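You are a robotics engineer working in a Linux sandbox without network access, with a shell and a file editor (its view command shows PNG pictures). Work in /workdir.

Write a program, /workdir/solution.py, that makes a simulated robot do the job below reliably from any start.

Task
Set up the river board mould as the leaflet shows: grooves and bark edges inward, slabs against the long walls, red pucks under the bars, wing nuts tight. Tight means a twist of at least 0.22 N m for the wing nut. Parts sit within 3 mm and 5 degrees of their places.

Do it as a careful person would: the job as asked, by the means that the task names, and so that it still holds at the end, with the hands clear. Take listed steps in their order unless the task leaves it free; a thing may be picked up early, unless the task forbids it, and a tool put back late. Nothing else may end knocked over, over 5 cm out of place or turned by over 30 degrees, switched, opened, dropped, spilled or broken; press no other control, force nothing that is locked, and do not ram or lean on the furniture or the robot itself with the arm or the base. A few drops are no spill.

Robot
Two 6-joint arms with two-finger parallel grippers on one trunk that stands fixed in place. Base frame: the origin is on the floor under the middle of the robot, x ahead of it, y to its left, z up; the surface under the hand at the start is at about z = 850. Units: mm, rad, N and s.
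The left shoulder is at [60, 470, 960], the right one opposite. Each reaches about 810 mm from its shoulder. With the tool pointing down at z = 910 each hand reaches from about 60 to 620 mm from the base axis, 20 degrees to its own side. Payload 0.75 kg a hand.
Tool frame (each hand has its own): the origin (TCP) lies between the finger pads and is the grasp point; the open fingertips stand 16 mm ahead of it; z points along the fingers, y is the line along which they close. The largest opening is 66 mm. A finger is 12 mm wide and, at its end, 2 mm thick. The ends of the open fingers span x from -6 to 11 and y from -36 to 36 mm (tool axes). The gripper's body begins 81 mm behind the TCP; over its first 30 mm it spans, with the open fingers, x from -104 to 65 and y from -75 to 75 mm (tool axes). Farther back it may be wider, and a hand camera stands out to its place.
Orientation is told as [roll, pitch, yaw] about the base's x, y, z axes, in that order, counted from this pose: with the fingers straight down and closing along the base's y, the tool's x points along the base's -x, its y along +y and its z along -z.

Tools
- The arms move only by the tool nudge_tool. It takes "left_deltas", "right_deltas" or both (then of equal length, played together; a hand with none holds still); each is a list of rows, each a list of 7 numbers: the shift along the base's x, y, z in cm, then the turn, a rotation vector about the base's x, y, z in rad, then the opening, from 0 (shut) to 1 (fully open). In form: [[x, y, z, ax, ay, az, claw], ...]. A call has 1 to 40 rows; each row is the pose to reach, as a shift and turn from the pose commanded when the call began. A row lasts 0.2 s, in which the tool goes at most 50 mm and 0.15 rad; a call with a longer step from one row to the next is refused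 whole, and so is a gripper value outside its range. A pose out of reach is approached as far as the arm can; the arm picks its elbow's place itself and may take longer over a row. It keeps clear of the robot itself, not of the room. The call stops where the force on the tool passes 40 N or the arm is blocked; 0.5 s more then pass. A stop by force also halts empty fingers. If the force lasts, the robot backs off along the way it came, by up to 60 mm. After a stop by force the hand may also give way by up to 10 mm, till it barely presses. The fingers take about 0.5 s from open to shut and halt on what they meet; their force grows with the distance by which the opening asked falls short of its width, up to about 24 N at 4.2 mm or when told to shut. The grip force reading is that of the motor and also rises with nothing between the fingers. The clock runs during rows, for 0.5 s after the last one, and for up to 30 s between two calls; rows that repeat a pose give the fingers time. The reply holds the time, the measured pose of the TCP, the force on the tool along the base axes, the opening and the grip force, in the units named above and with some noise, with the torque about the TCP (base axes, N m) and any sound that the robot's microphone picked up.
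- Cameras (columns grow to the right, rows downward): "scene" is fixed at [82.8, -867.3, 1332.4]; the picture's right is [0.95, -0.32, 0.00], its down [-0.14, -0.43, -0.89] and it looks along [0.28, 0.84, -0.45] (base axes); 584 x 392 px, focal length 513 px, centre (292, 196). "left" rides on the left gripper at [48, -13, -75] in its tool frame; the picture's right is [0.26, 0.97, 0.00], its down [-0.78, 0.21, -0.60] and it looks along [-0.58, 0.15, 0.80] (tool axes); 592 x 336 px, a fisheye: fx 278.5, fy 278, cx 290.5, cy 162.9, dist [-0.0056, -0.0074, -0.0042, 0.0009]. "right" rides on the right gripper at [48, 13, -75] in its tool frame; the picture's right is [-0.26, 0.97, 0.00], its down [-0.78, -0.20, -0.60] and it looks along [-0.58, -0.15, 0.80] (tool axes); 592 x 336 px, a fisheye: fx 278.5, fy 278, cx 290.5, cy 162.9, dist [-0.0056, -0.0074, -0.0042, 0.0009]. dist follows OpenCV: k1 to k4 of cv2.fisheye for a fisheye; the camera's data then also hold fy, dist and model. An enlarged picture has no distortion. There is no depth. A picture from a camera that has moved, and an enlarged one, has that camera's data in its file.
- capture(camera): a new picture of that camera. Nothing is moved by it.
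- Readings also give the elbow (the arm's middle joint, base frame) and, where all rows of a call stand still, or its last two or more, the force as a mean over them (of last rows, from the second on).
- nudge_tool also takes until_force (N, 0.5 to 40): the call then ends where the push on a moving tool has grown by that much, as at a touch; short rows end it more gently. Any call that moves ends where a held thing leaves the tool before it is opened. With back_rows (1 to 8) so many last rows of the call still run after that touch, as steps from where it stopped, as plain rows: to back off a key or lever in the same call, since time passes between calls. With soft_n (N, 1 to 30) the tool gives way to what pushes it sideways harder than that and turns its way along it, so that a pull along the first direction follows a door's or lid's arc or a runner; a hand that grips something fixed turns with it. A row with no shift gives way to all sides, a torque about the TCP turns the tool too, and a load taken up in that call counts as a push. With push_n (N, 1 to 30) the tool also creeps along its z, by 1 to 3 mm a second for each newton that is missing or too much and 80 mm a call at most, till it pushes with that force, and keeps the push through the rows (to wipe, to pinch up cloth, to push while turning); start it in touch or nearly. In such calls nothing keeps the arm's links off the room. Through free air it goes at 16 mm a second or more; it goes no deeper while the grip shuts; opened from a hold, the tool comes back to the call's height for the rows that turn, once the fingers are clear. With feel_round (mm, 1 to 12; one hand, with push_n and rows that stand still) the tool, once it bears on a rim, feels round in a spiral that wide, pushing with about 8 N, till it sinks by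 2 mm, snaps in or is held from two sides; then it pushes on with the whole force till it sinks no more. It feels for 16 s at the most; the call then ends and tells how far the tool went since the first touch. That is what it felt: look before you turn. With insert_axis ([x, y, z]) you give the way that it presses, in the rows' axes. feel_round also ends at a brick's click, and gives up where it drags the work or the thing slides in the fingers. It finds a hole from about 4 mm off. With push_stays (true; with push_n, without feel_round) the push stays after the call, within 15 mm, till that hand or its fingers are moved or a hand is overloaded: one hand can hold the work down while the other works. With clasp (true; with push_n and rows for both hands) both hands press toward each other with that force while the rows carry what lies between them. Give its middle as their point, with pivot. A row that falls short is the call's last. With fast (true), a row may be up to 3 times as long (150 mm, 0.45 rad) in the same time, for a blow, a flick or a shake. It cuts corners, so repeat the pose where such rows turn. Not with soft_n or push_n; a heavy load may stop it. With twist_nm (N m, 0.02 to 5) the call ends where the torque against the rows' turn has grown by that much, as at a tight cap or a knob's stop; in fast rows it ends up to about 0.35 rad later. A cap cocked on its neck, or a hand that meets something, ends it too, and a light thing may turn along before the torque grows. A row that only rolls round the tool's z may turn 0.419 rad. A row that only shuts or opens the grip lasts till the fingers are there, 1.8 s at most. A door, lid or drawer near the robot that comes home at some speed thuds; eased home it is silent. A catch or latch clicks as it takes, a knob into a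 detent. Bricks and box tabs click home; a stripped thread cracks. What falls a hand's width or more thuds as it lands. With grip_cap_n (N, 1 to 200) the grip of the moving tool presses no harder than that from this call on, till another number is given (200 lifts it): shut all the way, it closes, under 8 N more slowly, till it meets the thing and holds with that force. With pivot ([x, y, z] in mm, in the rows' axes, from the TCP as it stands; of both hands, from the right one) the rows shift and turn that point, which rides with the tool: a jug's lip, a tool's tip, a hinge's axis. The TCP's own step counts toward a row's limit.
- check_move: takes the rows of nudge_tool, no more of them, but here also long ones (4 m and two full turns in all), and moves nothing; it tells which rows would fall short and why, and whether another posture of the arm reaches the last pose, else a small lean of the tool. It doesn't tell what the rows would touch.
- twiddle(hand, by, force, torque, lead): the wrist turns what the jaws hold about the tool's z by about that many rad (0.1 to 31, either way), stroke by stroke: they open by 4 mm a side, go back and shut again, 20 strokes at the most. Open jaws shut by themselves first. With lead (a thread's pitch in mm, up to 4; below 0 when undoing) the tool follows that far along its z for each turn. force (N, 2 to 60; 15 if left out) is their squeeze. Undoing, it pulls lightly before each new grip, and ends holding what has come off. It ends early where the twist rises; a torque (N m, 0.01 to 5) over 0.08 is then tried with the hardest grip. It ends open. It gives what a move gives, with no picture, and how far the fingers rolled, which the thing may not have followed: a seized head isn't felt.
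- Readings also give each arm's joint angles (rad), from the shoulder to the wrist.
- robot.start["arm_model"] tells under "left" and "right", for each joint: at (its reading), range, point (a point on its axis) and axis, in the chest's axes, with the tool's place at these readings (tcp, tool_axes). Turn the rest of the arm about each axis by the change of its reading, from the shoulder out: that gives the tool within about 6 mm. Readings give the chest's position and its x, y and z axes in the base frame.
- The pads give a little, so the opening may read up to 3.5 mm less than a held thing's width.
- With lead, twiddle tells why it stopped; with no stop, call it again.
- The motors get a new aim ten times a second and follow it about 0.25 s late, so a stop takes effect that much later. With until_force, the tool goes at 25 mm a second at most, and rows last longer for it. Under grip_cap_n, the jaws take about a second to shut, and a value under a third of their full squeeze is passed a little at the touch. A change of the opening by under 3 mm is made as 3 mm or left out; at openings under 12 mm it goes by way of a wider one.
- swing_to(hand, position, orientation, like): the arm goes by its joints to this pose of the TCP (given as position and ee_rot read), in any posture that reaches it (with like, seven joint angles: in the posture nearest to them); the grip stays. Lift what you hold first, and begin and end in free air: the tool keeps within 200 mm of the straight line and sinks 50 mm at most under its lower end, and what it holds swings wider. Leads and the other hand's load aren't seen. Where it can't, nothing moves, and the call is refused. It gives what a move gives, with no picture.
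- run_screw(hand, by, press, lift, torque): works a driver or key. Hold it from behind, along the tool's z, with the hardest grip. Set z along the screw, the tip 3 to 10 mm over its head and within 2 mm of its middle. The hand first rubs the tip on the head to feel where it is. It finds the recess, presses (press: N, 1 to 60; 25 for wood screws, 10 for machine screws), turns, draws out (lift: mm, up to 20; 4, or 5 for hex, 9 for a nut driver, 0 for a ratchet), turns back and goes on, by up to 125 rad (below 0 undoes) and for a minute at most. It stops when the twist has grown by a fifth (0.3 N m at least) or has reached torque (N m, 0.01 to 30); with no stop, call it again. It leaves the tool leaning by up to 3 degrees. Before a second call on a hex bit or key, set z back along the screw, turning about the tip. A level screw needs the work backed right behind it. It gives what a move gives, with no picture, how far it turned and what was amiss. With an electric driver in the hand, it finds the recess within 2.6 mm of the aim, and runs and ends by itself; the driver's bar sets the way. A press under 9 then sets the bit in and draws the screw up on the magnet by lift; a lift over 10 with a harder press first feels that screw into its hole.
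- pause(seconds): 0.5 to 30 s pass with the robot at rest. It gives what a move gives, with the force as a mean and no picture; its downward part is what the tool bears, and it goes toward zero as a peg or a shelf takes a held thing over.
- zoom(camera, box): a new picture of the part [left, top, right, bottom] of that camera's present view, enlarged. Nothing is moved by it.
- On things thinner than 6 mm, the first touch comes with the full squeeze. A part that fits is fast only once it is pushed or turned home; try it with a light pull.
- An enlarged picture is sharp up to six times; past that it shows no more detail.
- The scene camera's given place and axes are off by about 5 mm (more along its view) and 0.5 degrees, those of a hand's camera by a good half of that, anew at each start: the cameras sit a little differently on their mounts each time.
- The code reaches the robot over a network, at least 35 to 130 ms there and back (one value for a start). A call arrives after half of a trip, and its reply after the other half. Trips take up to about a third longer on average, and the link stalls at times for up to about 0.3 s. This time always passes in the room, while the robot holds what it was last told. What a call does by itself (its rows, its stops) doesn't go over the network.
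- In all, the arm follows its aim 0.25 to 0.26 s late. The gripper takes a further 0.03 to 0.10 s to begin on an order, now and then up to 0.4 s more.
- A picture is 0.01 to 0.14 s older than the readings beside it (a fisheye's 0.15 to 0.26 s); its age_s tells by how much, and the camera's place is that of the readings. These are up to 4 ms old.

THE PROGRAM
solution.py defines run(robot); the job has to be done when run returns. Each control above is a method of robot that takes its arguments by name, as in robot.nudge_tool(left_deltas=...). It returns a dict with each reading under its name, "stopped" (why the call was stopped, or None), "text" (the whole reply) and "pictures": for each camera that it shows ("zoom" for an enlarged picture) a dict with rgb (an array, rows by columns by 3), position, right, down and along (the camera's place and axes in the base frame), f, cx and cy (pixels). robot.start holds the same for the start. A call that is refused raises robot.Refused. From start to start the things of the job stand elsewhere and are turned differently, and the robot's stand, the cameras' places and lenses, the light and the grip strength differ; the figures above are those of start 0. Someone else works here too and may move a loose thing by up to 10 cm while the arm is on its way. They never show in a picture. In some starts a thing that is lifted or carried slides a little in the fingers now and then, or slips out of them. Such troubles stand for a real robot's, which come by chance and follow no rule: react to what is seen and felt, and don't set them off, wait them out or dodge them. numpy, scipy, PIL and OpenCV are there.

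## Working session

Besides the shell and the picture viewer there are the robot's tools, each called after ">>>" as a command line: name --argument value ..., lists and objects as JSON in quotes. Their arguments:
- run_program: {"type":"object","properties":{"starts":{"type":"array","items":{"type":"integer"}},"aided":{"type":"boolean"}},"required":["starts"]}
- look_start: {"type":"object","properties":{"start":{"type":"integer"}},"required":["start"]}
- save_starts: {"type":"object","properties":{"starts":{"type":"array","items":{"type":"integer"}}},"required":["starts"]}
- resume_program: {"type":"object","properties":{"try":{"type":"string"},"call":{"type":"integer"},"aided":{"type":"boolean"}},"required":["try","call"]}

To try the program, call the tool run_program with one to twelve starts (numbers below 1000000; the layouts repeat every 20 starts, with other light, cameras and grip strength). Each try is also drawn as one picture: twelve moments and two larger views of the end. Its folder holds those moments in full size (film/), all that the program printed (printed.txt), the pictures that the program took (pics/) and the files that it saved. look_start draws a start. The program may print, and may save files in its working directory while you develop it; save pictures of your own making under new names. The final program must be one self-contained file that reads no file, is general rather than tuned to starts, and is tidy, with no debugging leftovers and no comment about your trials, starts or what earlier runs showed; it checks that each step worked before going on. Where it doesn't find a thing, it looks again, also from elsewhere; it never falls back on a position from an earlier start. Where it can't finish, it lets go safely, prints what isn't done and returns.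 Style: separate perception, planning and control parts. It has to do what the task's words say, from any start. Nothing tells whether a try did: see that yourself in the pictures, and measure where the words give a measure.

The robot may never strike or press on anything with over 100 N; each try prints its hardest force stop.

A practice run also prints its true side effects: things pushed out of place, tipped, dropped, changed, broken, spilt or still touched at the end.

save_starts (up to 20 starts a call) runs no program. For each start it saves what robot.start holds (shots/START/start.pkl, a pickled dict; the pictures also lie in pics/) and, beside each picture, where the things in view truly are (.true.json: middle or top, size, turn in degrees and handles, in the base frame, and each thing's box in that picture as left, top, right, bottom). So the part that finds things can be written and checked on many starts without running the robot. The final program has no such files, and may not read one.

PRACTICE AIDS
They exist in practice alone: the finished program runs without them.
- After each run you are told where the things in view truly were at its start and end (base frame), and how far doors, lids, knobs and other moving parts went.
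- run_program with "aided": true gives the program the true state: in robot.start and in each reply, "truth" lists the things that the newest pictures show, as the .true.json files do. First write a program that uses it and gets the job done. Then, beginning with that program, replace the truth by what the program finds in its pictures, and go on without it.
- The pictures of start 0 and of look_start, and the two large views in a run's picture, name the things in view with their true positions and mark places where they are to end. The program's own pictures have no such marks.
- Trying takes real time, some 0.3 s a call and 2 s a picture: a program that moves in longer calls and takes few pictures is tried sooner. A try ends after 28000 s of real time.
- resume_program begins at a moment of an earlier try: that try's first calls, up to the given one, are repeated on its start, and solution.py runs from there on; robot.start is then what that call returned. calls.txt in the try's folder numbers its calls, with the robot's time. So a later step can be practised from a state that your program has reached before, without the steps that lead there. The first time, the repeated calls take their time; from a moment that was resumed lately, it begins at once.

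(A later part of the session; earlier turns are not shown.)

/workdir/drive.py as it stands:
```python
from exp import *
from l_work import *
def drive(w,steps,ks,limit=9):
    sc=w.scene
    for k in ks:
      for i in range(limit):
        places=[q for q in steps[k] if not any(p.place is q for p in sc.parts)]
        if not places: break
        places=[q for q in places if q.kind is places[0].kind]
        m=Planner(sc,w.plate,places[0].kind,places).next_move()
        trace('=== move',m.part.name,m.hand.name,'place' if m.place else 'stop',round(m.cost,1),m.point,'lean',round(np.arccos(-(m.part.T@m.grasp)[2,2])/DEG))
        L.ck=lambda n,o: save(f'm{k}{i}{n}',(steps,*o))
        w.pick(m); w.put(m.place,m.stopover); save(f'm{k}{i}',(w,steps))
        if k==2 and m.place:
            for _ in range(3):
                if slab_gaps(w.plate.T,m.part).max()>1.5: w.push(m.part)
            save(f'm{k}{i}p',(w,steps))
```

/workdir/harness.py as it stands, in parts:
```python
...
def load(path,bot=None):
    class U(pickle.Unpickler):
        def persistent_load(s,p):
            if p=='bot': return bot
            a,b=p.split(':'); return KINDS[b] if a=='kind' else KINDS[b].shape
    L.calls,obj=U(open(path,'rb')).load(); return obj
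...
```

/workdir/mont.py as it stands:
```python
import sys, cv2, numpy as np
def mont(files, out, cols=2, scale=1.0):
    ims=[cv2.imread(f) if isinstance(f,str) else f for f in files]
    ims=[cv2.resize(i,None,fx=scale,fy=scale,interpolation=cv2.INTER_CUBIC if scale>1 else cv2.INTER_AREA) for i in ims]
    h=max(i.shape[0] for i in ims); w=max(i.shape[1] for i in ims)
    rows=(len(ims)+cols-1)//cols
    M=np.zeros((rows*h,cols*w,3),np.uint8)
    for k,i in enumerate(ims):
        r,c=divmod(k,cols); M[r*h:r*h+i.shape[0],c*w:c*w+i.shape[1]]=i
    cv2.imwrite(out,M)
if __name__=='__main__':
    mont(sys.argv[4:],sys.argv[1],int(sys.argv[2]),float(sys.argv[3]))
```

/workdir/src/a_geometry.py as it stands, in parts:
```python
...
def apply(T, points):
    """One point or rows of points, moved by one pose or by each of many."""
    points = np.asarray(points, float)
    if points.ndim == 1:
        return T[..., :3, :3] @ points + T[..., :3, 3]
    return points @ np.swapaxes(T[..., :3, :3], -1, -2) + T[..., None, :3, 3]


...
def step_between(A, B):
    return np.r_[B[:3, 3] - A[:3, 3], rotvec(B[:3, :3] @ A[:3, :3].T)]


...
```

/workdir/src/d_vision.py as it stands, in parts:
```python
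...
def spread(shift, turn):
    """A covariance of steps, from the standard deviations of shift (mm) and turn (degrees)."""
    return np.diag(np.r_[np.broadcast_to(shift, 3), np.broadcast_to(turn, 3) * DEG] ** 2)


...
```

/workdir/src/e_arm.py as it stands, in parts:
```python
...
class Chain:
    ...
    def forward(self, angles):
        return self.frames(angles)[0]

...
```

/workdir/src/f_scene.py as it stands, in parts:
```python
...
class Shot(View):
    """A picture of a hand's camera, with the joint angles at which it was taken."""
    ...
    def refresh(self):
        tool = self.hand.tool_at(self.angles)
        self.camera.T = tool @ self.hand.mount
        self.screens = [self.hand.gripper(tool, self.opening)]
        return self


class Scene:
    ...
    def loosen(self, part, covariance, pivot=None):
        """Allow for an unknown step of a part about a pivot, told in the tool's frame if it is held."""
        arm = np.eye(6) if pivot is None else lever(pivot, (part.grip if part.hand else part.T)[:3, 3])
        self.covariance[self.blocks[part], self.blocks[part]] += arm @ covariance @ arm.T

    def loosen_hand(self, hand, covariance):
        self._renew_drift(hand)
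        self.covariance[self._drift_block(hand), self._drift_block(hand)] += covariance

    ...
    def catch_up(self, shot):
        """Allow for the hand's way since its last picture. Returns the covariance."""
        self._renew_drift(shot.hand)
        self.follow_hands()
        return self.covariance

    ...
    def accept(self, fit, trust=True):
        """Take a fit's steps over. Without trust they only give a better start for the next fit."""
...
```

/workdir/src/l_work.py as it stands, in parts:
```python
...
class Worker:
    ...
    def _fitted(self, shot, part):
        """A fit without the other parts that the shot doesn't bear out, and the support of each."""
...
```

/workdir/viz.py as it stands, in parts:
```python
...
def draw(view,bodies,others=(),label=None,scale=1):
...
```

```bash
cd /workdir && ./lg "" "home [1-9]\| fit \|CHECKP\|release cost" | cut -c1-130
```

```text
/workdir/runs/028_start0
[128 0s] === move EW right place 0.8 [-0. 0. 20.] lean 15
[131 266s] saw EW 0.84 [0.3 1.96 -0.11 -0. -0. 0.09]
[131 266s] home 0 [5.75 -0.44 -8.4] 0.2
[133 270s] home 0 [-0.89 1.19 -0.53] 0.2
[134 271s] shut 19.4 20.0 skew 0.2
[136 274s] saw EW 0.73 [0.65 0.58 -1.07 0.05 -0.15 -0.08]
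[138 280s] saw EW 0.47 [-0.22 0.24 0.12 -0.02 -0.15 -0.04]
[140 285s] saw EW 0.69 [-0.3 0.07 -0.14 0.02 -0.1 0.03]
[140 285s] home 0 [1.32 1.06 -4.39 1.31 0.82 -4.] 0.2
[144 291s] slide 3.5 1.8
[145 292s] slide 6.0 3.7
[146 293s] slide 8.5 4.1
[149 297s] slide 3.5 0.5
[150 298s] slide 6.0 1.2
[154 305s] saw EW 0.65 [-0.31 0.27 -0.44 -0.03 -0.5 -0.02]
[154 305s] misses [-1.97 -1.02 22.11 -1.91 -0.46 20.88]
[156 308s] misses [0.63 0.27 0.99 0.58 -0.24 1.03]
[160 313s] saw EW 0.71 [0.5 0.3 0.01 -0. -0. -0.41]
[160 313s] placed [-0.03 0.01 0.01 0. -0. -0.35]
[160 313s] === move walnut left place 1.8 [0. 3.75 17.] lean 0
[163 325s] saw walnut 0.89 [0.08 0.12 -0.01 0. 0. -0.04]
[163 325s] home 0 [2.71 0.96 -3.54] 0.3
[165 329s] home 0 [-1.53 1.77 -2.] 0.3
[167 331s] shut 54.7 54.5 skew 0.3
[169 333s] saw walnut 0.93 [0.95 0.04 0.19 -0.04 -0.03 0.24]
[171 340s] saw walnut 0.88 [-0.13 -0.05 -0.55 -0.23 0.03 -0.03]
[173 343s] saw walnut 0.89 [0.33 -0.27 0.25 -0.16 -0.05 0.01]
[173 343s] home 0 [-0.77 1.2 -1.87 -0.63 1.03 -5.08] 0.7
[178 350s] slide 3.5 3.0
[179 351s] slide 6.0 5.5
[180 352s] slide 8.5 7.1
[181 354s] slide 11.0 7.4
[185 358s] saw walnut 0.93 [0.04 -0.12 -0.04 -0.82 0.1 0.]
[185 358s] misses [-0.97 -2.18 23.5 -0.54 -2.28 18.37]
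[187 361s] misses [-0.02 0.66 1.37 -1.3 0.79 -0.29]
[191 366s] saw walnut 0.91 [0.49 -1.05 0.09 -0.03 0. -0.04]
[191 366s] placed [-0.92 1.68 0.09 -0. -0.03 0.12]
[191 366s] push plan left 0.20900236111561787 17 -1.188095117341876 [24.39 24.96]
[193 371s] saw walnut 0.57 [-0.08 0.1 -0.02 0. -0. 0.04]
[193 371s] home 0 [-2.01 -0.48 -7.39] 0.4
[195 374s] home 0 [0.28 2.33 -2.11] 0.2
[196 377s] slide 35.67423068891666 31.9
[197 378s] slide 38.17423068891666 32.7
[198 379s] slide 40.67423068891666 32.8
[202 384s] saw walnut 0.58 [-3.36 1.12 0.04 0. -0.01 -0.2]
[202 384s] pushed 32.4985403974747 [0.27 -1.19]
[202 384s] === move ash left place 1.6 [-13.9 -1.25 17.] lean 10
[204 388s] saw ash 0.91 [-0.01 -0. -0.01 0. 0. -0.13]
[204 388s] home 0 [-4.01 -1.78 -9.82] 0.3
[206 392s] home 0 [-1.8 -0.87 -1.93] 0.3
[207 393s] shut 43.7 44.5 skew 0.2
[209 396s] saw ash 0.9 [0.12 -0.04 -0.56 -0.04 -0.29 -0.]
[212 410s] saw ash 0.94 [0.19 -0.25 -1.3 0.52 -0.08 0.06]
[214 413s] saw ash 0.89 [0.07 -0.08 0.08 0.13 -0.02 -0.12]
[214 413s] home 0 [-1. -0.73 -0.03 -1.23 -0.76 -1.42] 0.3
[216 417s] slide 3.5 4.3
[217 418s] slide 6.0 4.6
[218 419s] slide 8.5 4.9
[222 423s] saw ash 0.94 [-0.09 -0.34 -0.48 -1.12 0.07 0.01]
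[222 423s] misses [3.13 -0.58 18.08 1.01 -0.29 24.2]
[224 426s] misses [-0.24 -0.25 2.5 -1.65 -0.09 1.91]
[228 431s] saw ash 0.81 [-0.18 0.61 -0. 0. -0. 0.06]
[228 431s] placed [-0.87 -1.23 -0. 0. 0. -0.71]
[228 431s] push plan left 0.2960327349517343 13 -9.027834356556932 [25.97 22.49]
[230 433s] saw ash 0.6 [0.04 -0.01 -0.01 -0. -0. -0.]
[230 433s] home 0 [-1.64 -1.19 -4.56] 0.7
[231 435s] home 0 [-0.62 0.98 -0.77] 0.2
[232 438s] slide 31.34720755246414 28.7
[233 439s] slide 33.84720755246414 31.7
[234 440s] slide 36.34720755246414 32.3
[235 441s] slide 38.84720755246414 32.8
[239 445s] saw ash 0.94 [1.5 -0.66 -0. 0. 0. -0.14]
[239 445s] pushed 32.65072552019685 [-1.18 -1.78]
[239 445s] === move puck right place 0.3 [-0. 0. 7.] lean 10
[242 454s] saw puck 0.77 [-0.03 -0.01 0. -0. -0. -0.02]
[242 454s] home 0 [1.9 -0.49 -8.45] 0.4
[244 457s] home 0 [-1.88 0.49 -1.18] 0.3
[247 461s] shut 28.1 29.8 skew 0.1
[249 463s] saw puck 0.78 [1.1 1.06 0.76 0.19 -0.01 -0.02]
[251 471s] saw puck 0.64 [-0.1 -0.2 -0.05 -0. 0.09 0.01]
[253 475s] saw puck 0.7 [0.02 0.01 -0.11 -0.07 0.01 -0.]
[253 475s] home 0 [-1.27 0.92 -7.12 -1.27 0.92 -7.12] 0.5
[257 479s] misses [-0.46 -1.06 -0.17 -0.46 -1.06 -0.17]
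[261 484s] saw puck 0.91 [-0.36 -2.68 -0. 0. 0. -0.74]
[261 484s] placed [1.66 -0.41 -0.01 -0. 0. -0.67]
[261 484s] === move puck right place 0.3 [-0. -0. 7.] lean 10
[263 492s] saw puck 0.7 [0.08 0.03 0.01 -0. -0. -0.7]
[263 492s] home 0 [-0.59 -1.04 -12.22] 0.9
[265 495s] home 0 [0.14 -0.02 -0.2] 0.1
[266 497s] shut 28.1 29.8 skew 0.8
[268 499s] saw puck 0.77 [-0.08 0.01 0.24 -0.1 -0.4 -0.01]
[271 511s] saw puck 0.77 [0.02 0.13 0.35 0.06 0.02 0.03]
[273 513s] saw puck 0.71 [0.06 -0.01 -0.04 0.02 0.07 -0.01]
[273 513s] home 0 [-0.57 2.24 -5.69 -0.57 2.24 -5.69] 0.6
[276 517s] misses [-0.03 0.71 -0.67 -0.03 0.71 -0.67]
[280 522s] saw puck 0.72 [-0.17 -1.89 0.06 0. 0. -0.02]
[280 522s] placed [2.22 0.48 0.06 -0. 0. 0.13]
[280 522s] === move puck right place 2.7 [0. 0. 7.] lean 35
[282 526s] saw puck 0.72 [0.03 0.24 0.01 -0. -0. -0.13]
[282 526s] home 0 [1.17 0.94 -10.55] 0.6
[284 529s] home 0 [-0.02 0.79 0.26] 0.3
[285 530s] shut 28.5 29.8 skew 0.2
[287 532s] saw puck 0.52 [-0.08 0.25 0.19 -0.83 -0.39 -0.08]
[289 539s] saw puck 0.67 [-0.24 -0.08 0.83 0.34 -0.74 -0.04]
[291 542s] saw puck 0.65 [-0.05 0.18 0.27 -0.37 0.12 -0.]
[291 542s] home 0 [-2.85 2.6 -5.97 -2.85 2.6 -5.97] 0.4
[295 547s] misses [0.5 1.14 5.74 0.5 1.14 5.74]
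[299 552s] saw puck 0.97 [0.98 -0.1 0.1 0. 0. -0.09]
[299 552s] placed [1.33 0.38 0.09 -0. 0. -0.21]
[299 552s] === move puck right stop 5.5 [0. -0. 7.] lean 10
[301 558s] saw puck 0.77 [0.13 0.08 0. 0. -0. 2.56]
[301 558s] home 0 [1.82 -0.83 -5.7] 1.1
[302 560s] home 0 [-2.84 -1.24 -5.74] 0.3
[304 563s] shut 28.5 29.8 skew 2.5
[306 565s] saw puck 0.66 [0.39 1.16 1.35 1.14 0.4 -0.03]
[308 572s] saw puck 0.67 [0.22 -0.02 -0.35 -0.18 0.03 0.01]
[310 574s] saw puck 0.71 [0. -0.02 -0.08 -0.13 0. 0.]
[310 574s] home 0 [0.05 1.63 -5.27 0.05 1.63 -5.27] 0.4
[314 578s] misses [0.07 -0.28 0.74 0.07 -0.28 0.74]
[318 583s] saw puck 0.9 [0.5 -2.79 -0.02 0.01 0.01 0.01]
[318 583s] placed [4.58 0.22 -0.02 -0.01 0.01 0.18]
[318 583s] === move puck left place 0.3 [-0. 0. 7.] lean 10
[321 599s] saw puck 0.9 [-0.59 0.35 0.01 -0. 0. -0.01]
[321 599s] home 0 [1.6 2.12 -7.24] 0.1
[323 602s] home 0 [-0.06 -1.83 -2.55] 0.2
[325 605s] shut 28.1 29.8 skew 0.2
[327 607s] saw puck 0.7 [-0.58 0.18 0.46 -0.16 0.43 0.01]
[330 618s] saw puck 0.67 [0.08 0.24 -0.39 -0.02 -0.08 0.02]
[332 621s] saw puck 0.62 [0.02 -0.09 0.1 0.08 0.03 0.03]
[332 621s] home 0 [-1.27 0.06 -5.13 -1.27 0.06 -5.13] 0.3
[336 626s] misses [-1.11 1.51 0.43 -1.11 1.51 0.43]
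[340 631s] saw puck 0.81 [-0.27 -0.36 0.04 0. -0. 0.]
[340 631s] placed [2.22 1.38 0.04 0. 0. 0.13]
[340 631s] === move bar right place 0.3 [0. 0. 8.] lean 10
[343 643s] saw bar 1.0 [-0.08 -0.13 -0.03 -0. -0. -0.05]
[343 643s] home 0 [1.29 3.29 -5.96] 0.6
[345 646s] home 0 [-0.85 -1.76 -1.16] 0.3
[346 648s] shut 27.7 27.6 skew 0.2
[348 650s] saw bar 0.97 [-0.65 0.05 -0.29 -0.03 -0.37 0.23]
[350 653s] saw bar 0.98 [0.15 0.27 0.13 0.02 0.03 0.03]
[352 656s] saw bar 0.98 [0.03 -0.01 -0.15 -0.02 0.07 0.02]
[352 656s] home 0 [0.62 1.82 -3. 0.61 1.66 -3.83] 0.3
[356 661s] misses [-0.87 -0.76 6.54 -0.81 -0.1 5.15]
[356 661s] misses [-0.87 -0.76 6.54 -0.81 -0.1 5.15]
[357 661s] saw bar 0.98 [-0.44 0.05 0.12 0.27 2.52 -0.02]
[357 661s] misses [-0.08 1.71 10.73 -0.31 2.29 0.78]
[358 663s] misses [-0.33 -0.82 10.37 -0.43 0.65 1.06]
[360 664s] saw bar 0.98 [0.05 0.02 -0.12 0.02 0.25 -0.01]
[362 666s] saw bar 0.98 [-0.02 -0.07 -0.01 -0. -0.03 0.01]
[362 666s] home 0 [-0.5 1.41 2.2 -0.51 1.37 1.14] 0.5
[365 670s] misses [0.58 0.7 0.63 0.57 0.58 0.05]
[365 670s] misses [0.58 0.7 0.63 0.57 0.58 0.05]
[367 676s] saw bar 0.98 [0.2 0. -0.28 -0.02 -0.07 -0.11]
[367 676s] misses [-0.59 3.06 1.13 -0.63 2.75 0.38]
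[368 677s] misses [-0.01 1.4 0.75 0.01 1.6 0.78]
[370 679s] saw bar 0.98 [0.03 0.03 0.12 -0.01 -0.23 -0.07]
[372 681s] saw bar 0.98 [0.02 0.01 0.03 0. -0.03 -0.02]
[372 681s] home 0 [0.84 0.88 -6.07 0.88 1.3 -5.59] 0.5
[376 686s] misses [-0.58 0.55 1.22 -0.59 0.48 0.7]
[376 686s] misses [-0.58 0.55 1.22 -0.59 0.48 0.7]
[378 692s] saw bar 0.97 [0.15 0. -0.25 -0.03 -0.18 -0.11]
[378 692s] misses [-0.71 0.5 9.96 -0.67 0.91 8.37]
[380 695s] misses [-0.52 -1.71 -0.96 -0.52 -1.65 -0.27]
[384 700s] saw bar 0.97 [1.19 -1.29 -0.1 -0.01 -0.01 -0.04]
[384 700s] placed [1.05 1.32 -0.1 0.01 -0. -0.03]
[384 700s] === move bar right stop 5.6 [-0. -0. 8.] lean 15
[386 708s] saw bar 0.99 [0.13 -0.05 0.01 -0. -0. 0.09]
[386 708s] home 0 [-2.86 0.73 -7.69] 0.5
[388 711s] home 0 [-0. -0.57 -1.86] 0.2
[389 712s] shut 27.7 27.6 skew 0.2
[391 715s] saw bar 0.94 [0.45 -0.19 -0.69 0.04 0.04 -0.13]
[394 726s] saw bar 0.98 [-0.32 0.18 -0.28 0.05 0.08 0.]
[396 728s] saw bar 0.99 [0.05 -0.03 -0.13 0.03 -0.02 -0.]
[396 728s] home 0 [-1.26 0.88 -5.99 -1.36 1.47 -6.15] 0.4
[399 732s] misses [0.15 0.23 1.28 0.19 -0.01 0.57]
[403 736s] saw bar 1.0 [0.05 -2.36 -0.04 0. 0.01 0.07]
[403 736s] placed [2.81 0.17 -0.04 -0.01 -0. 0.24]
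[403 736s] === move bar left place 0.3 [0. 0. 8.] lean 5
[406 752s] saw bar 0.99 [0.18 -0.24 -0.22 0.02 -0.02 -0.03]
[406 752s] home 0 [3.14 1.05 -10.56] 0.3
[408 755s] home 0 [-0.41 0.67 -1.74] 0.2
[409 756s] shut 27.7 27.6 skew 0.2
[411 759s] saw bar 1.0 [-1.29 -0.29 -0.5 0.06 -0.11 -0.16]
[413 762s] saw bar 0.98 [-0.65 -0.28 -0.36 -0.01 -0.09 0.05]
[415 766s] saw bar 0.97 [0.15 -0.06 -0.13 0.02 -0.06 0.01]
[415 766s] home 0 [1.87 0.62 -2.12 1.8 -0.1 -1.83] 0.3
[417 769s] misses [0.3 -0.27 5.68 0.32 -0.25 8.2]
[417 769s] misses [0.3 -0.27 5.68 0.32 -0.25 8.2]
[418 769s] saw bar 0.96 [0.21 0.01 -0.46 -0.03 -0.38 0.01]
[418 769s] misses [-0.39 -0.92 6.32 -0.37 -0.86 8.37]
[420 773s] misses [0.4 0.36 1.09 0.4 0.35 1.37]
[424 778s] saw bar 1.0 [1.46 0.76 -0.13 0. -0.01 -0.18]
[424 778s] placed [-0.69 1.29 -0.13 0.01 0. -0.19]
[424 778s] === move washer right place 0.4 [0. 0. 1.] lean 10
[427 792s] saw washer 0.86 [0.04 -0.13 0.01 0. 0. -0.21]
[427 792s] home 0 [1.83 1.44 -6.76] 0.8
[428 795s] home 0 [0.58 1.21 -1.31] 0.4
[430 797s] shut 22.0 23.7 skew 0.1
[432 799s] saw washer 0.69 [-0.75 1.3 -0.59 -1.26 -1.01 -0.01]
[434 804s] saw washer 0.65 [0.01 0.08 -0.08 0.06 -0.87 -0.]
[436 806s] saw washer 0.62 [0.01 0.14 -0.08 0.31 -0.01 -0.01]
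[436 806s] home 0 [0.48 3.36 -3.82 0.48 3.36 -3.82] 0.5
[439 810s] misses [-0.11 -1.56 7.07 -0.11 -1.56 7.07]
[439 810s] misses [-0.11 -1.56 7.07 -0.11 -1.56 7.07]
```

View /workdir/runs/028_start0/film.png

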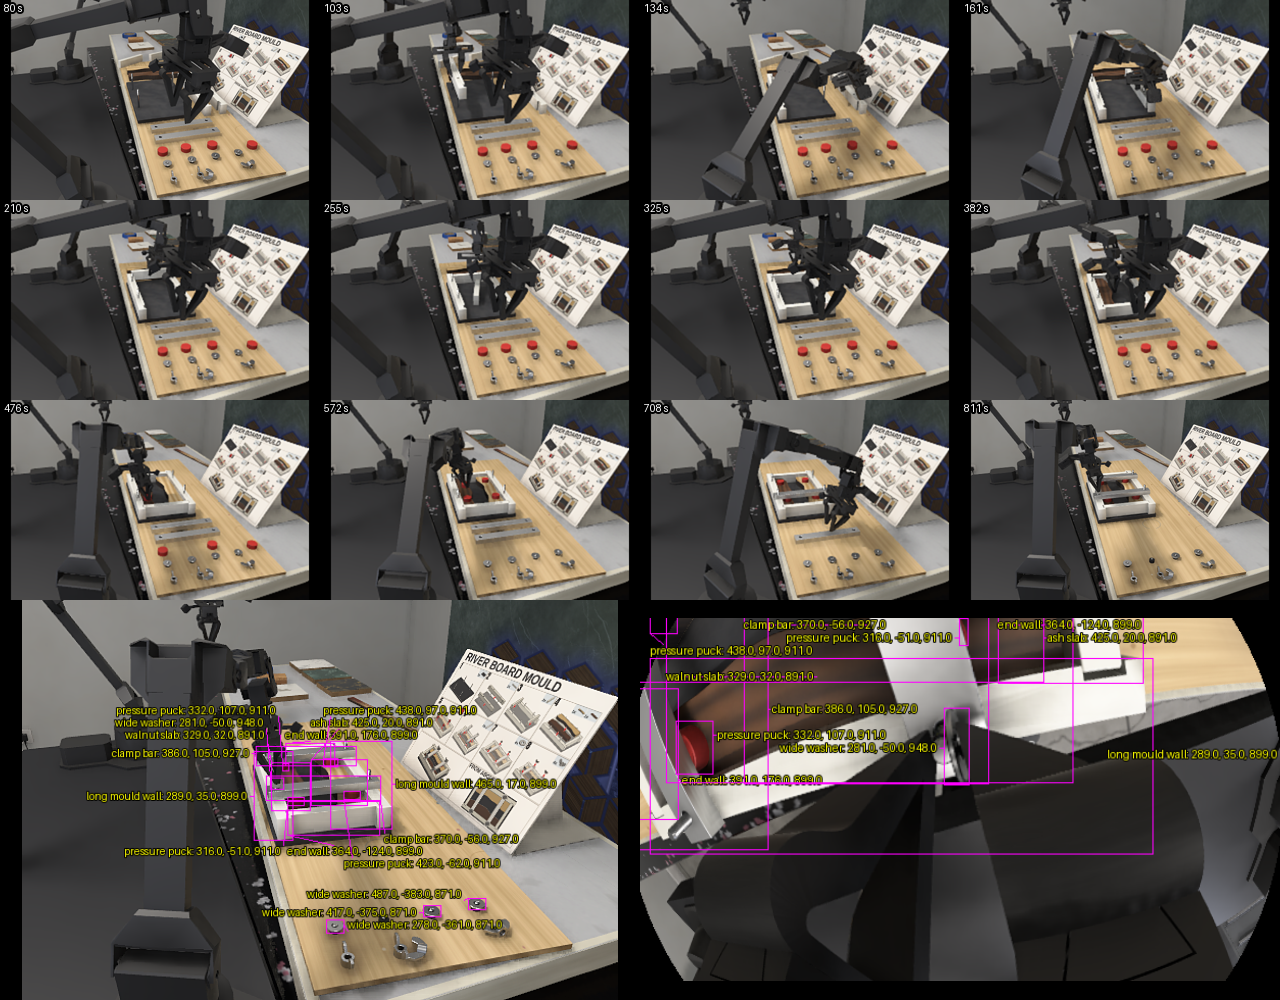

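```bash
cd /workdir && ls runs/028_start0/snap | tail -22 | tr '\n' ' '; rm -f tmp/a.png; S=runs/028_start0/snap; python3 mont.py tmp/a.png 3 0.6 $S/0253_see.jpg $S/0261_see.jpg $S/0310_see.jpg $S/0432_see.jpg $S/0436_see.jpg $S/0440_see.jpg; cat > tmp/b5.py <<'E'
import sys; sys.path.insert(0,'/workdir')
from drive import *
w,steps=load('runs/028_start0/m30.ck')
R=np.loadtxt(sys.argv[1]+'/rec.txt'); a,b=int(sys.argv[2]),int(sys.argv[3]); prev=None
for r in R:
    if a<=r[0]<=b:
        h=w.scene.hands[int(r[2])]; T=h.chain.forward(r[9:15]); C=h.chain.forward(r[3:9])
        print(int(r[0]),apply(T,TIP).round(1),(apply(C,TIP)-apply(T,TIP)).round(1),((r[3:9]-r[9:15])*1e3).round(0),r[21:24],T[:3,1].round(1))
E
python3 tmp/b5.py runs/028_start0 252 261;  python3 tmp/b5.py runs/028_start0 310 318; python3 tmp/b5.py runs/028_start0 435 440
```

```text
0362_see.jpg 0367_see.jpg 0370_see.jpg 0372_see.jpg 0378_see.jpg 0384_see.jpg 0386_see.jpg 0391_see.jpg 0394_see.jpg 0396_see.jpg 0403_see.jpg 0406_see.jpg 0411_see.jpg 0413_see.jpg 0415_see.jpg 0418_see.jpg 0424_see.jpg 0427_see.jpg 0432_see.jpg 0434_see.jpg 0436_see.jpg 0440_see.jpg 252 [315.3 -40.6 918.2] [2.  1.9 9.8] [ -5. -13. -12.   8.   5.  -7.] [-0.8 -3.  -1.3] [-0.1 -1.  -0.1]
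254 [314.  -40.3 911.8] [ 2.2  1.3 10.5] [ -6. -20.  -2.   7.  -4.  -9.] [ 1.1  2.2 -0.3] [-0.1 -1.  -0. ]
255 [313.  -42.1 908.5] [ 3.6  2.4 16.7] [ -7. -27. -11.   8.   1. -12.] [2.9 6.3 1.2] [-0.1 -1.  -0. ]
256 [313.3 -41.2 907.9] [0.8 1.8 3.9] [-3. -6. -4.  7. -3. -5.] [0.6 1.4 5.5] [-0.1 -1.  -0.1]
257 [313.4 -41.  907.8] [0.6 1.6 2.7] [-3. -4. -2.  7. -4. -4.] [ 1.2  0.7 10.9] [-0.1 -1.  -0.1]
258 [313.6 -41.  908. ] [ 2.6  2.4 13.4] [ -4. -21. -10.   5.   2.  -8.] [0.3 0.1 0.6] [-0.1 -1.  -0.1]
259 [313.9 -41.3 908.1] [ 2.3  2.6 13.3] [ -5. -21. -10.   7.   1.  -8.] [2.1 0.9 0.5] [-0.1 -1.  -0.1]
260 [314.3 -41.8 941.8] [ 1.7  2.  18.3] [ -2. -28. -14.   3.   6.  -6.] [2.2 5.5 0.3] [-0.1 -1.  -0.1]
311 [328.1  37.1 907.2] [ 2.7  1.8 16.7] [ -5. -21. -16.   7.   8.  -5.] [1.  4.4 0.4] [ 0.2 -1.  -0.1]
312 [327.7  35.4 909.2] [ 3.8  3.2 17.9] [ -7. -23. -14.   8.  -2.  -5.] [-3.  -5.4 -1.8] [ 0.2 -1.  -0.1]
313 [327.3  35.5 907. ] [ 3.6  3.  26.8] [ -6. -39. -14.   7.   2.  -2.] [4.3 9.9 1. ] [ 0.2 -1.  -0.1]
314 [327.6  35.7 907. ] [ 3.4  2.8 25.4] [ -6. -37. -14.   8.   3.  -2.] [4.1 9.1 1. ] [ 0.2 -1.  -0.1]
315 [327.5  35.6 907. ] [ 3.1  2.3 17. ] [ -6. -22. -14.   7.   4.  -4.] [2.6 6.5 1.5] [ 0.2 -1.  -0.1]
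316 [326.8  34.9 907.1] [ 3.8  3.  16.9] [ -6. -22. -14.   5.  -1.  -3.] [-2.6 -5.1 -2.2] [ 0.2 -1.  -0.1]
317 [325.7  34.4 941.9] [ 3.3  1.6 23. ] [ -6. -28. -22.   5.   9.  -8.] [2.6 5.  0.9] [ 0.2 -1.  -0.1]
435 [278.4 -39.8 959.3] [2.  1.6 9. ] [ -5. -11. -12.   5.   3.  -6.] [ 0.3 -0.6  0.2] [-0.1 -1.  -0. ]
437 [278.  -40.5 956.3] [2.2 2.7 9.6] [ -3. -11. -14.   3.   0.  -4.] [-1.9 -3.8 -1.3] [-0.1 -1.  -0. ]
438 [279.  -39.4 956.7] [1.8 2.5 9. ] [ -3. -13.  -9.   4.  -4.  -4.] [-2.1 -6.3 -2.5] [-0.1 -1.  -0. ]
439 [278.9 -37.4 945.1] [1.9 0.4 2.2] [-5. -1. -6.  4.  2. -7.] [-0.3 -4.8  1.2] [-0.1 -1.  -0. ]
```

View /workdir/tmp/a.png

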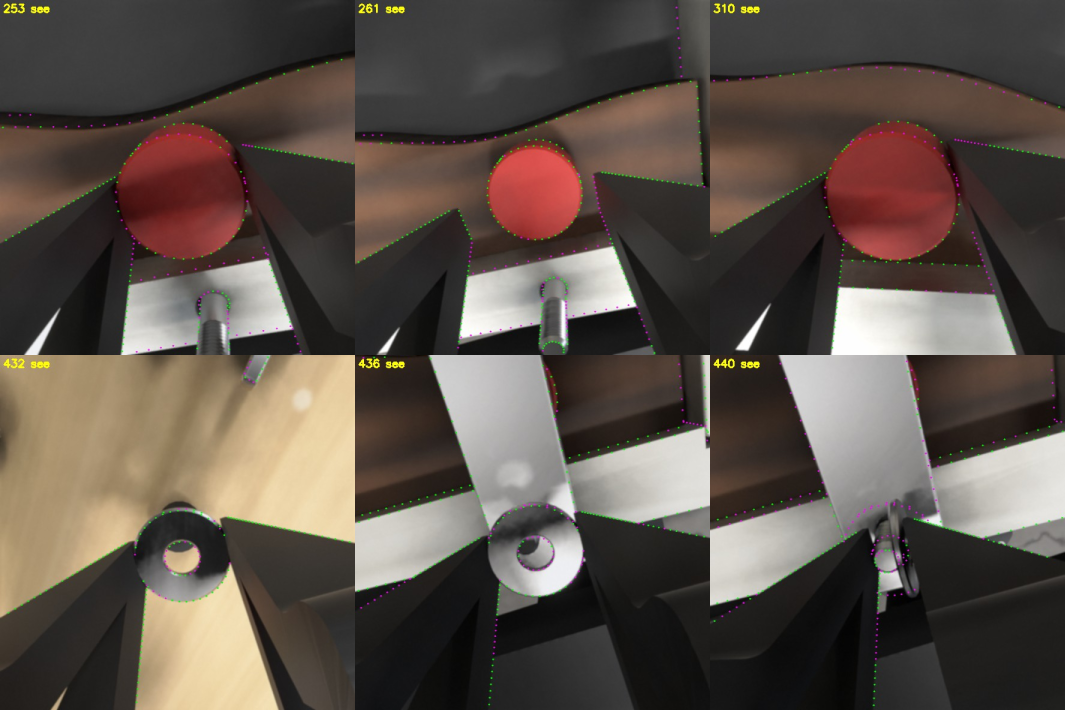

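```bash
cd /workdir && rm -f tmp/a.png; S=runs/028_start0/snap; python3 mont.py tmp/a.png 2 0.9 $S/0396_see.jpg $S/0403_see.jpg; ./lg "" NOPE | grep "^\[\(25[1-9]\|26[01]\|39[4-9]\|40[0-3]\|43[4-9]\) " | cut -c1-190;  python3 tmp/b5.py runs/028_start0 395 403
```

```text
[251 471s] fit right [0.74 241.] [-0.01 -0.12 -0.04 -0.02 0.01 0.01] [LW 0.10, walnut 0.88, puck 0.64, EW 0.32]
[251 471s] fit right [0.74 241.] [0.03 -0.18 -0.19 -0.06 0.02 0.03] [LW 0.15, walnut 0.89, puck 0.64, EW 0.32]
[251 471s] saw puck 0.64 [-0.1 -0.2 -0.05 -0. 0.09 0.01]
[251 471s] CHECKPOINT m30over call 251
[253 475s] fit right [0.66 224.] [0. 0.06 0.01 -0.02 -0. -0.] [plate 0.78, LW 0.29, walnut 0.56, puck 0.70]
[253 475s] saw puck 0.7 [0.02 0.01 -0.11 -0.07 0.01 -0.]
[253 475s] home 0 [-1.27 0.92 -7.12 -1.27 0.92 -7.12] 0.5
[254 476s] home 1 [-0.15 -1.7 -1.17 -0.15 -1.7 -1.17] 0.1
[255 477s] home 2 [0.8 0.07 2.05 0.8 0.07 2.05] 0.2
[257 479s] misses [-0.46 -1.06 -0.17 -0.46 -1.06 -0.17]
[261 484s] fit right [0.54 295.] [0.01 0.08 -0.17 0.02 0. 0.] [plate 0.75, LW 0.33, walnut 0.80, puck 0.09]
[261 484s] fit right [0.69 294.] [0.03 0.33 -0.38 0.02 -0.03 0.01] [plate 0.78, LW 0.35, walnut 0.80, puck 0.91]
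[261 484s] saw puck 0.91 [-0.36 -2.68 -0. 0. 0. -0.74]
[261 484s] placed [1.66 -0.41 -0.01 -0. 0. -0.67]
[261 484s] CHECKPOINT m30 call 261
[261 484s] === move puck right place 0.3 [-0. -0. 7.] lean 10
[394 726s] fit right [0.72 419.] [-0.1 0.16 0.01 0.05 -0.03 -0.02] [LW 1.00, bar 0.63, bar 0.98, walnut 0.71, ash 0.49, puck 0.79, EW 0.03]
[394 726s] saw bar 0.98 [-0.32 0.18 -0.28 0.05 0.08 0.]
[394 726s] CHECKPOINT m41over call 394
[396 728s] fit right [0.74 382.] [0.11 -0.04 -0.11 0.01 -0.01 -0.] [LW 0.95, bar 0.99, walnut 0.65, ash 0.51, puck 0.63, EW 0.02]
[396 728s] saw bar 0.99 [0.05 -0.03 -0.13 0.03 -0.02 -0.]
[396 728s] home 0 [-1.26 0.88 -5.99 -1.36 1.47 -6.15] 0.4
[397 730s] home 1 [-0.13 0.41 1.98 -0.08 0.05 1.66] 0.2
[399 732s] misses [0.15 0.23 1.28 0.19 -0.01 0.57]
[403 736s] fit right [0.66 446.] [-0.01 0.03 -0.12 0.01 0.01 -0.01] [LW 0.23, bar 0.46, bar 1.00, walnut 0.50, ash 0.47, puck 0.39, puck 0.40]
[403 736s] saw bar 1.0 [0.05 -2.36 -0.04 0. 0.01 0.07]
[403 736s] placed [2.81 0.17 -0.04 -0.01 -0. 0.24]
[403 736s] CHECKPOINT m41 call 403
[403 736s] === move bar left place 0.3 [0. 0. 8.] lean 5
[434 804s] fit right [0.7 302.] [-0.02 -0.01 0.28 0.01 -0.03 0.] [plate 0.27, LW 0.61, bar 0.88, walnut 0.85, washer 0.65]
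[434 804s] fit right [0.71 306.] [-0.15 -0.09 0.65 0.03 -0.09 0.01] [plate 0.38, LW 0.74, bar 0.89, walnut 0.66, washer 0.68]
[434 804s] saw washer 0.65 [0.01 0.08 -0.08 0.06 -0.87 -0.]
[434 804s] CHECKPOINT m50over call 434
[436 806s] fit right [0.77 269.] [0.11 0.03 -0.04 0.01 0. -0.] [LW 0.60, bar 0.60, walnut 0.57, washer 0.62]
[436 806s] fit right [0.78 268.] [0.3 -0.01 -0.06 0.04 0.02 0.01] [LW 0.60, bar 0.61, walnut 0.61, washer 0.62]
[436 806s] saw washer 0.62 [0.01 0.14 -0.08 0.31 -0.01 -0.01]
[436 806s] home 0 [0.48 3.36 -3.82 0.48 3.36 -3.82] 0.5
[437 808s] home 1 [0.76 1.59 -1.09 0.76 1.59 -1.09] 0.1
[438 809s] home 2 [-0.24 0.46 -1.41 -0.24 0.46 -1.41] 0.1
[439 810s] misses [-0.11 -1.56 7.07 -0.11 -1.56 7.07]
[439 810s] misses [-0.11 -1.56 7.07 -0.11 -1.56 7.07]
395 [376.8  33.2 936.9] [ 1.5  0.8 17.2] [ -2. -28.  -2.   2.  -4.  -3.] [ 1.1  1.7 -1.7] [ 0.1 -1.  -0. ]
397 [375.5  31.9 928.8] [ 1.6  2.  20.2] [ -2. -28. -11.   5.   1.  -1.] [ 2.7  3.4 -1.2] [ 0.2 -1.  -0. ]
398 [375.3  31.8 926.8] [ 3.3  1.7 31. ] [ -6. -45. -14.   7.   1.  -3.] [ 4.9 10.7  1.8] [ 0.2 -1.  -0. ]
399 [375.3  31.7 926.8] [ 2.6  0.9 19.8] [ -5. -24. -19.   7.  11.  -4.] [3.7 6.6 2.8] [ 0.2 -1.  -0. ]
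400 [375.3  31.7 926.7] [ 1.1  0.8 11.1] [ -4. -12. -15.   9.  10.  -6.] [ 5.8 11.3  8.9] [ 0.2 -1.  -0. ]
401 [374.   29.9 923.1] [ 2.4  2.6 14.8] [ -4. -10. -28.   8.  13.  -6.] [1.9 2.8 1.5] [ 0.2 -1.  -0. ]
402 [372.5  27.9 959.6] [ 2.1  2.1 12.3] [ -4. -13. -14.   6.  -2.  -8.] [-4.7 -9.2 -2.5] [ 0.2 -1.  -0. ]
```

View /workdir/tmp/a.png

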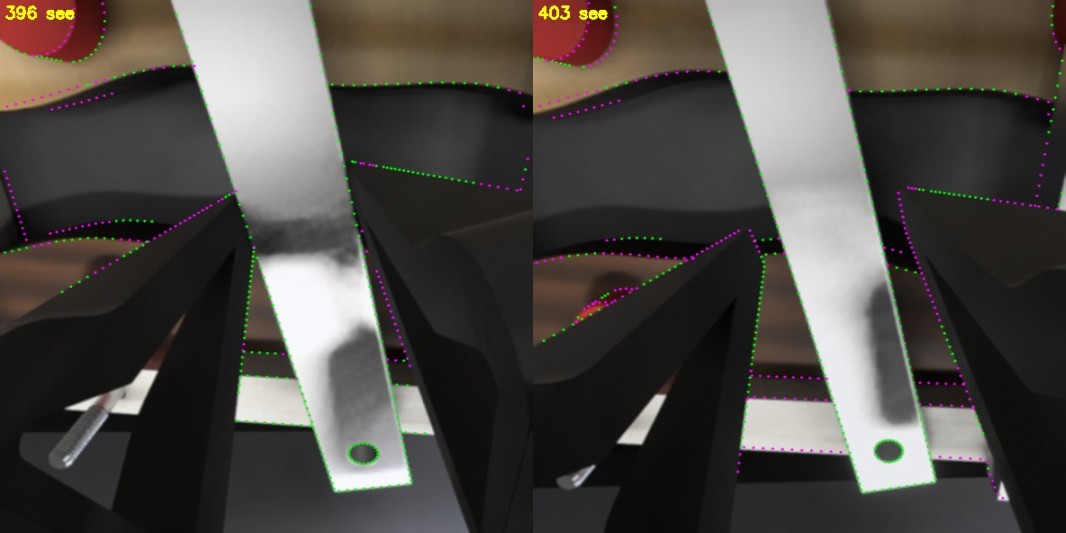

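```bash
cd /workdir && ls runs/028_start0/pics | head -8; ls runs/028_start0/pics | wc -l; cat runs/028_start0/pics/$(ls runs/028_start0/pics | grep json | head -1) | head -c 600; sed -n 120,130p runs/028_start0/calls.txt | cut -c1-150; cat viz.py; cat dev.py | head -40
```

```text
159_zoom.json
159_zoom.png
162_zoom.json
162_zoom.png
168_zoom.json
168_zoom.png
170_zoom.json
170_zoom.png
152
{"position": [388.4, 2.9, 1043.7], "right": [-0.9923, 0.0027, 0.1242], "down": [0.0458, 0.9372, 0.3457], "along": [-0.1155, 0.3487, -0.9301], "f": 529.2, "cx": 295.6, "cy": 377.3, "age_s": 0.22}120 246.7 s nudge_tool
121 246.8 s zoom
122 248.3 s nudge_tool
123 249.3 s nudge_tool
124 250.4 s nudge_tool
125 251.6 s nudge_tool
126 252.7 s nudge_tool
127 255.1 s nudge_tool
128 255.2 s zoom
129 260.3 s nudge_tool
130 265.6 s nudge_tool
import sys; sys.path.insert(0,'/workdir/src')
from d_vision import *
from mont import mont
def draw(view,bodies,others=(),label=None,scale=1):
    im=np.clip(view.image[:,:,::-1],0,255).astype(np.uint8).copy()
    im=cv2.resize(im,None,fx=scale,fy=scale,interpolation=cv2.INTER_CUBIC)
    e=Edges(view,bodies,others)
    if len(e):
        e.search(4); m,w=e.matched(np.zeros(len(e)),1.5)
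        for u,ww in zip(e.pixels,w):
            cv2.circle(im,tuple(np.rint(((u+0.5)*scale-0.5)*16).astype(int).tolist()),14,(0,255,0) if ww>0.3 else (255,0,255),-1,cv2.LINE_AA,4)
    if label: cv2.putText(im,str(label),(5,20),0,0.6,(0,255,255),2)
    return im
def cam_pose(p):
    R=np.c_[p['right'],p['down'],p['along']]; U,_,V=np.linalg.svd(R)
    return pose(p['position'],U@V)
import numpy as np, time, pickle, os
from scipy.spatial.transform import Rotation as Rot
R0=np.diag([-1.,1,-1])
def rot(v): return Rot.from_rotvec(v).as_matrix()
def rvec(R): return Rot.from_matrix(R).as_rotvec()
def from_rpy(e): return Rot.from_euler('xyz',e).as_matrix()@R0
def to_rpy(R): return Rot.from_matrix(R@R0).as_euler('xyz')
def Rz(a): return rot([0,0,a])
class Dev:
    def __init__(s,robot):
        s.r=robot; s.last=robot.start; s.log=[]; s.n=0
        s.cmd={h:s.pose(h) for h in ('left','right')}
        s.claw={h:min(1,robot.start[h+'_width']/66) for h in ('left','right')}
    def pose(s,h): return np.array(s.last[h+'_position']),from_rpy(s.last[h+'_ee_rot'])
    def call(s,name,**k):
        t=time.time(); r=getattr(s.r,name)(**k); s.n+=1
        if 'left_position' in r: s.last=r
        s.log.append((name,k,{a:b for a,b in r.items()},{h:s.cmd[h] for h in s.cmd},time.time()-t))
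        return r
    def move(s,h,p,R=None,claw=None,step=35,rstep=0.12,hold=0,**k):
        p0,Ra=s.cmd[h]; R=Ra if R is None else R; p=np.array(p,float)
        w=rvec(R@Ra.T); n=max(1,int(np.ceil(max(np.linalg.norm(p-p0)/step,np.linalg.norm(w)/rstep))))
        if claw is not None: s.claw[h]=claw
        rows=[[*((p-p0)*(i/n)/10),*(w*i/n),s.claw[h]] for i in range(1,n+1)]
        rows+= [rows[-1]]*hold
        s.cmd[h]=(p,R)
        return s.call('nudge_tool',**{h+'_deltas':[[float(x) for x in r] for r in rows]},**k)
    def save(s,name='log.pkl'):
        pickle.dump((s.r.start,s.log),open(name,'wb'))
CAM={'left':(np.array([48.,-13,-75]),np.array([[0.2567,0.9665,0.0],[-0.7794,0.2070,-0.5990],[-0.5790,0.1538,0.8007]]).T),
     'right':(np.array([48.,13,-75]),np.array([[-0.2567,0.9665,0.0],[-0.7794,-0.2070,-0.5990],[-0.5790,-0.1538,0.8007]]).T)}
def fish(v):
    th=np.arctan2(np.hypot(v[0],v[1]),v[2]); r=np.hypot(v[0],v[1])+1e-9
    return np.array([290.5+278.5*th*v[0]/r,162.9+278*th*v[1]/r])
def zoom_at(d,h,P,half=50,tool=False):
    p,R=d.pose(h); c,Rc=CAM[h]
    q=np.array(P,float) if tool else R.T@(np.array(P)-p)
    u=fish(Rc.T@(q-c))
    box=[max(0,u[0]-half),max(0,u[1]-half),min(592,u[0]+half),min(336,u[1]+half)]
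    return d.call('zoom',camera=h,box=[float(b) for b in box])
```

```bash
cd /workdir && cat > tmp/off.py <<'E'
import sys,json; sys.path.insert(0,'/workdir')
from drive import *
from viz import draw
from mont import mont
def picture(run,call):
    f=sorted(glob.glob(f'/workdir/runs/{run}/pics/*_zoom.json'),key=lambda f:int(os.path.basename(f).split('_')[0]))
    return f
def pic(f):
    p=json.load(open(f)); p={k:np.array(v) if isinstance(v,list) else v for k,v in p.items()}; p['rgb']=cv2.imread(f[:-4]+'png')[...,::-1]; return p
E
ls runs/028_start0/pics | grep json | tr '\n' ' ' | sed 's/_zoom.json//g'; ls runs/028_start0/snap | tr '\n' ' ' | sed 's/_see.jpg//g'
```

```text
159 162 168 170 173 188 194 198 204 206 209 221 228 230 240 242 247 251 253 261 268 270 279 283 290 292 294 303 305 310 314 316 323 325 330 333 335 343 345 350 353 355 363 366 373 376 378 386 390 395 397 399 404 407 409 415 418 420 426 432 435 440 443 445 452 456 461 463 465 468 474 478 483 485 487 491 0131 0136 0138 0140 0154 0160 0163 0169 0171 0173 0185 0191 0193 0202 0204 0209 0212 0214 0222 0228 0230 0239 0242 0249 0251 0253 0261 0263 0268 0271 0273 0280 0282 0287 0289 0291 0299 0301 0306 0308 0310 0318 0321 0327 0330 0332 0340 0343 0348 0350 0352 0357 0360 0362 0367 0370 0372 0378 0384 0386 0391 0394 0396 0403 0406 0411 0413 0415 0418 0424 0427 0432 0434 0436 0440 
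```

```bash
cd /workdir && cat > tmp/off.py <<'E'
import sys,json; sys.path.insert(0,'/workdir')
from drive import *
from viz import draw
def pic(run,call):
    fs=sorted(glob.glob(f'/workdir/runs/{run}/pics/*_zoom.json'),key=lambda f:int(os.path.basename(f).split('_')[0]))
    calls=sorted({int(os.path.basename(f)[:4]) for f in glob.glob(f'/workdir/runs/{run}/snap/*')})
    f=fs[len(fs)-len(calls)+calls.index(call)]
    p=json.load(open(f)); p={k:np.array(v) if isinstance(v,list) else v for k,v in p.items()}; p['rgb']=cv2.imread(f[:-4]+'png')[...,::-1]; return p
E
cat > tmp/o1.py <<'E'
from off import *
run='028_start0'; steps,w,place,local=load(f'/workdir/runs/{run}/m30over.ck'); sc=w.scene; h=sc.hands[1]; part=h.part
L.out=sys.stdout
ims=[]
for p in sc.parts:
    if p.place: print(p.name,step_between(p.place.T,inv(w.plate.T)@p.T)*[1,1,1,57,57,57],np.sqrt(np.diag(sc.covariance)[sc.blocks[p]])*[1,1,1,57,57,57])
for call in (251,253):
    shot=Shot(h,pic(run,call)); sc.catch_up(shot); shot.refresh()
    print('puck',step_between(local,inv(w.plate.T)@part.T)[:3])
    ims.append(draw(shot,sc.parts+shot.screens,scale=1.3))
    sc.loosen_hand(h,spread(2,0.1))
    for p in sc.parts:
        if p.place: sc.loosen(p,spread([.4,.4,.2],0.05))
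    f,s=w._fitted(shot,part); sc.accept(f); print('puck',step_between(local,inv(w.plate.T)@part.T)[:3])
    ims.append(draw(shot.refresh(),sc.parts+shot.screens,scale=1.3))
cv2.imwrite('/workdir/tmp/a.png',np.vstack([np.hstack(ims[:2])[:600],np.hstack(ims[2:])[:700]]))
E
cd tmp && python3 o1.py
```

```text
long wall [ 0.12  0.1   0.17  0.   -0.01 -0.05] [0.14 0.18 0.15 0.06 0.09 0.06]
long wall [-0.18 -0.27  0.04  0.11 -0.02 -0.  ] [0.15 0.2  0.15 0.06 0.08 0.06]
walnut slab [-2.28 -0.15  0.09  0.03 -0.   -0.24] [0.22 0.26 0.22 0.09 0.1  0.11]
ash slab [ 0.45  1.49 -0.   -0.    0.   -0.12] [0.44 1.6  0.25 0.1  0.1  0.45]
end wall [-0.04  0.03 -0.28  0.01 -0.01 -0.38] [0.3  0.18 0.16 0.1  0.08 0.13]
end wall [   0.62    0.07    0.17    0.01   -0.07 -179.04] [0.27 0.19 0.17 0.1  0.08 0.12]
puck [ 25.76 -18.83  77.81]
[251 0s 1r]    fit right [  0.7 317. ] [ 0.38 -0.08 -1.35 -0.03  0.01  0.01] ['long wall 0.32', 'walnut slab 0.89', 'puck 0.66', 'end wall 0.33']
puck [ 25.91 -18.34  76.38]
puck [0.96 1.69 9.29]
[251 0s 1r]    fit right [  0.73 229.  ] [ 0.11  0.05  0.23 -0.02  0.02 -0.04] ['plate 0.81', 'long wall 0.49', 'walnut slab 0.66', 'puck 0.71']
puck [0.9  1.78 9.49]
```

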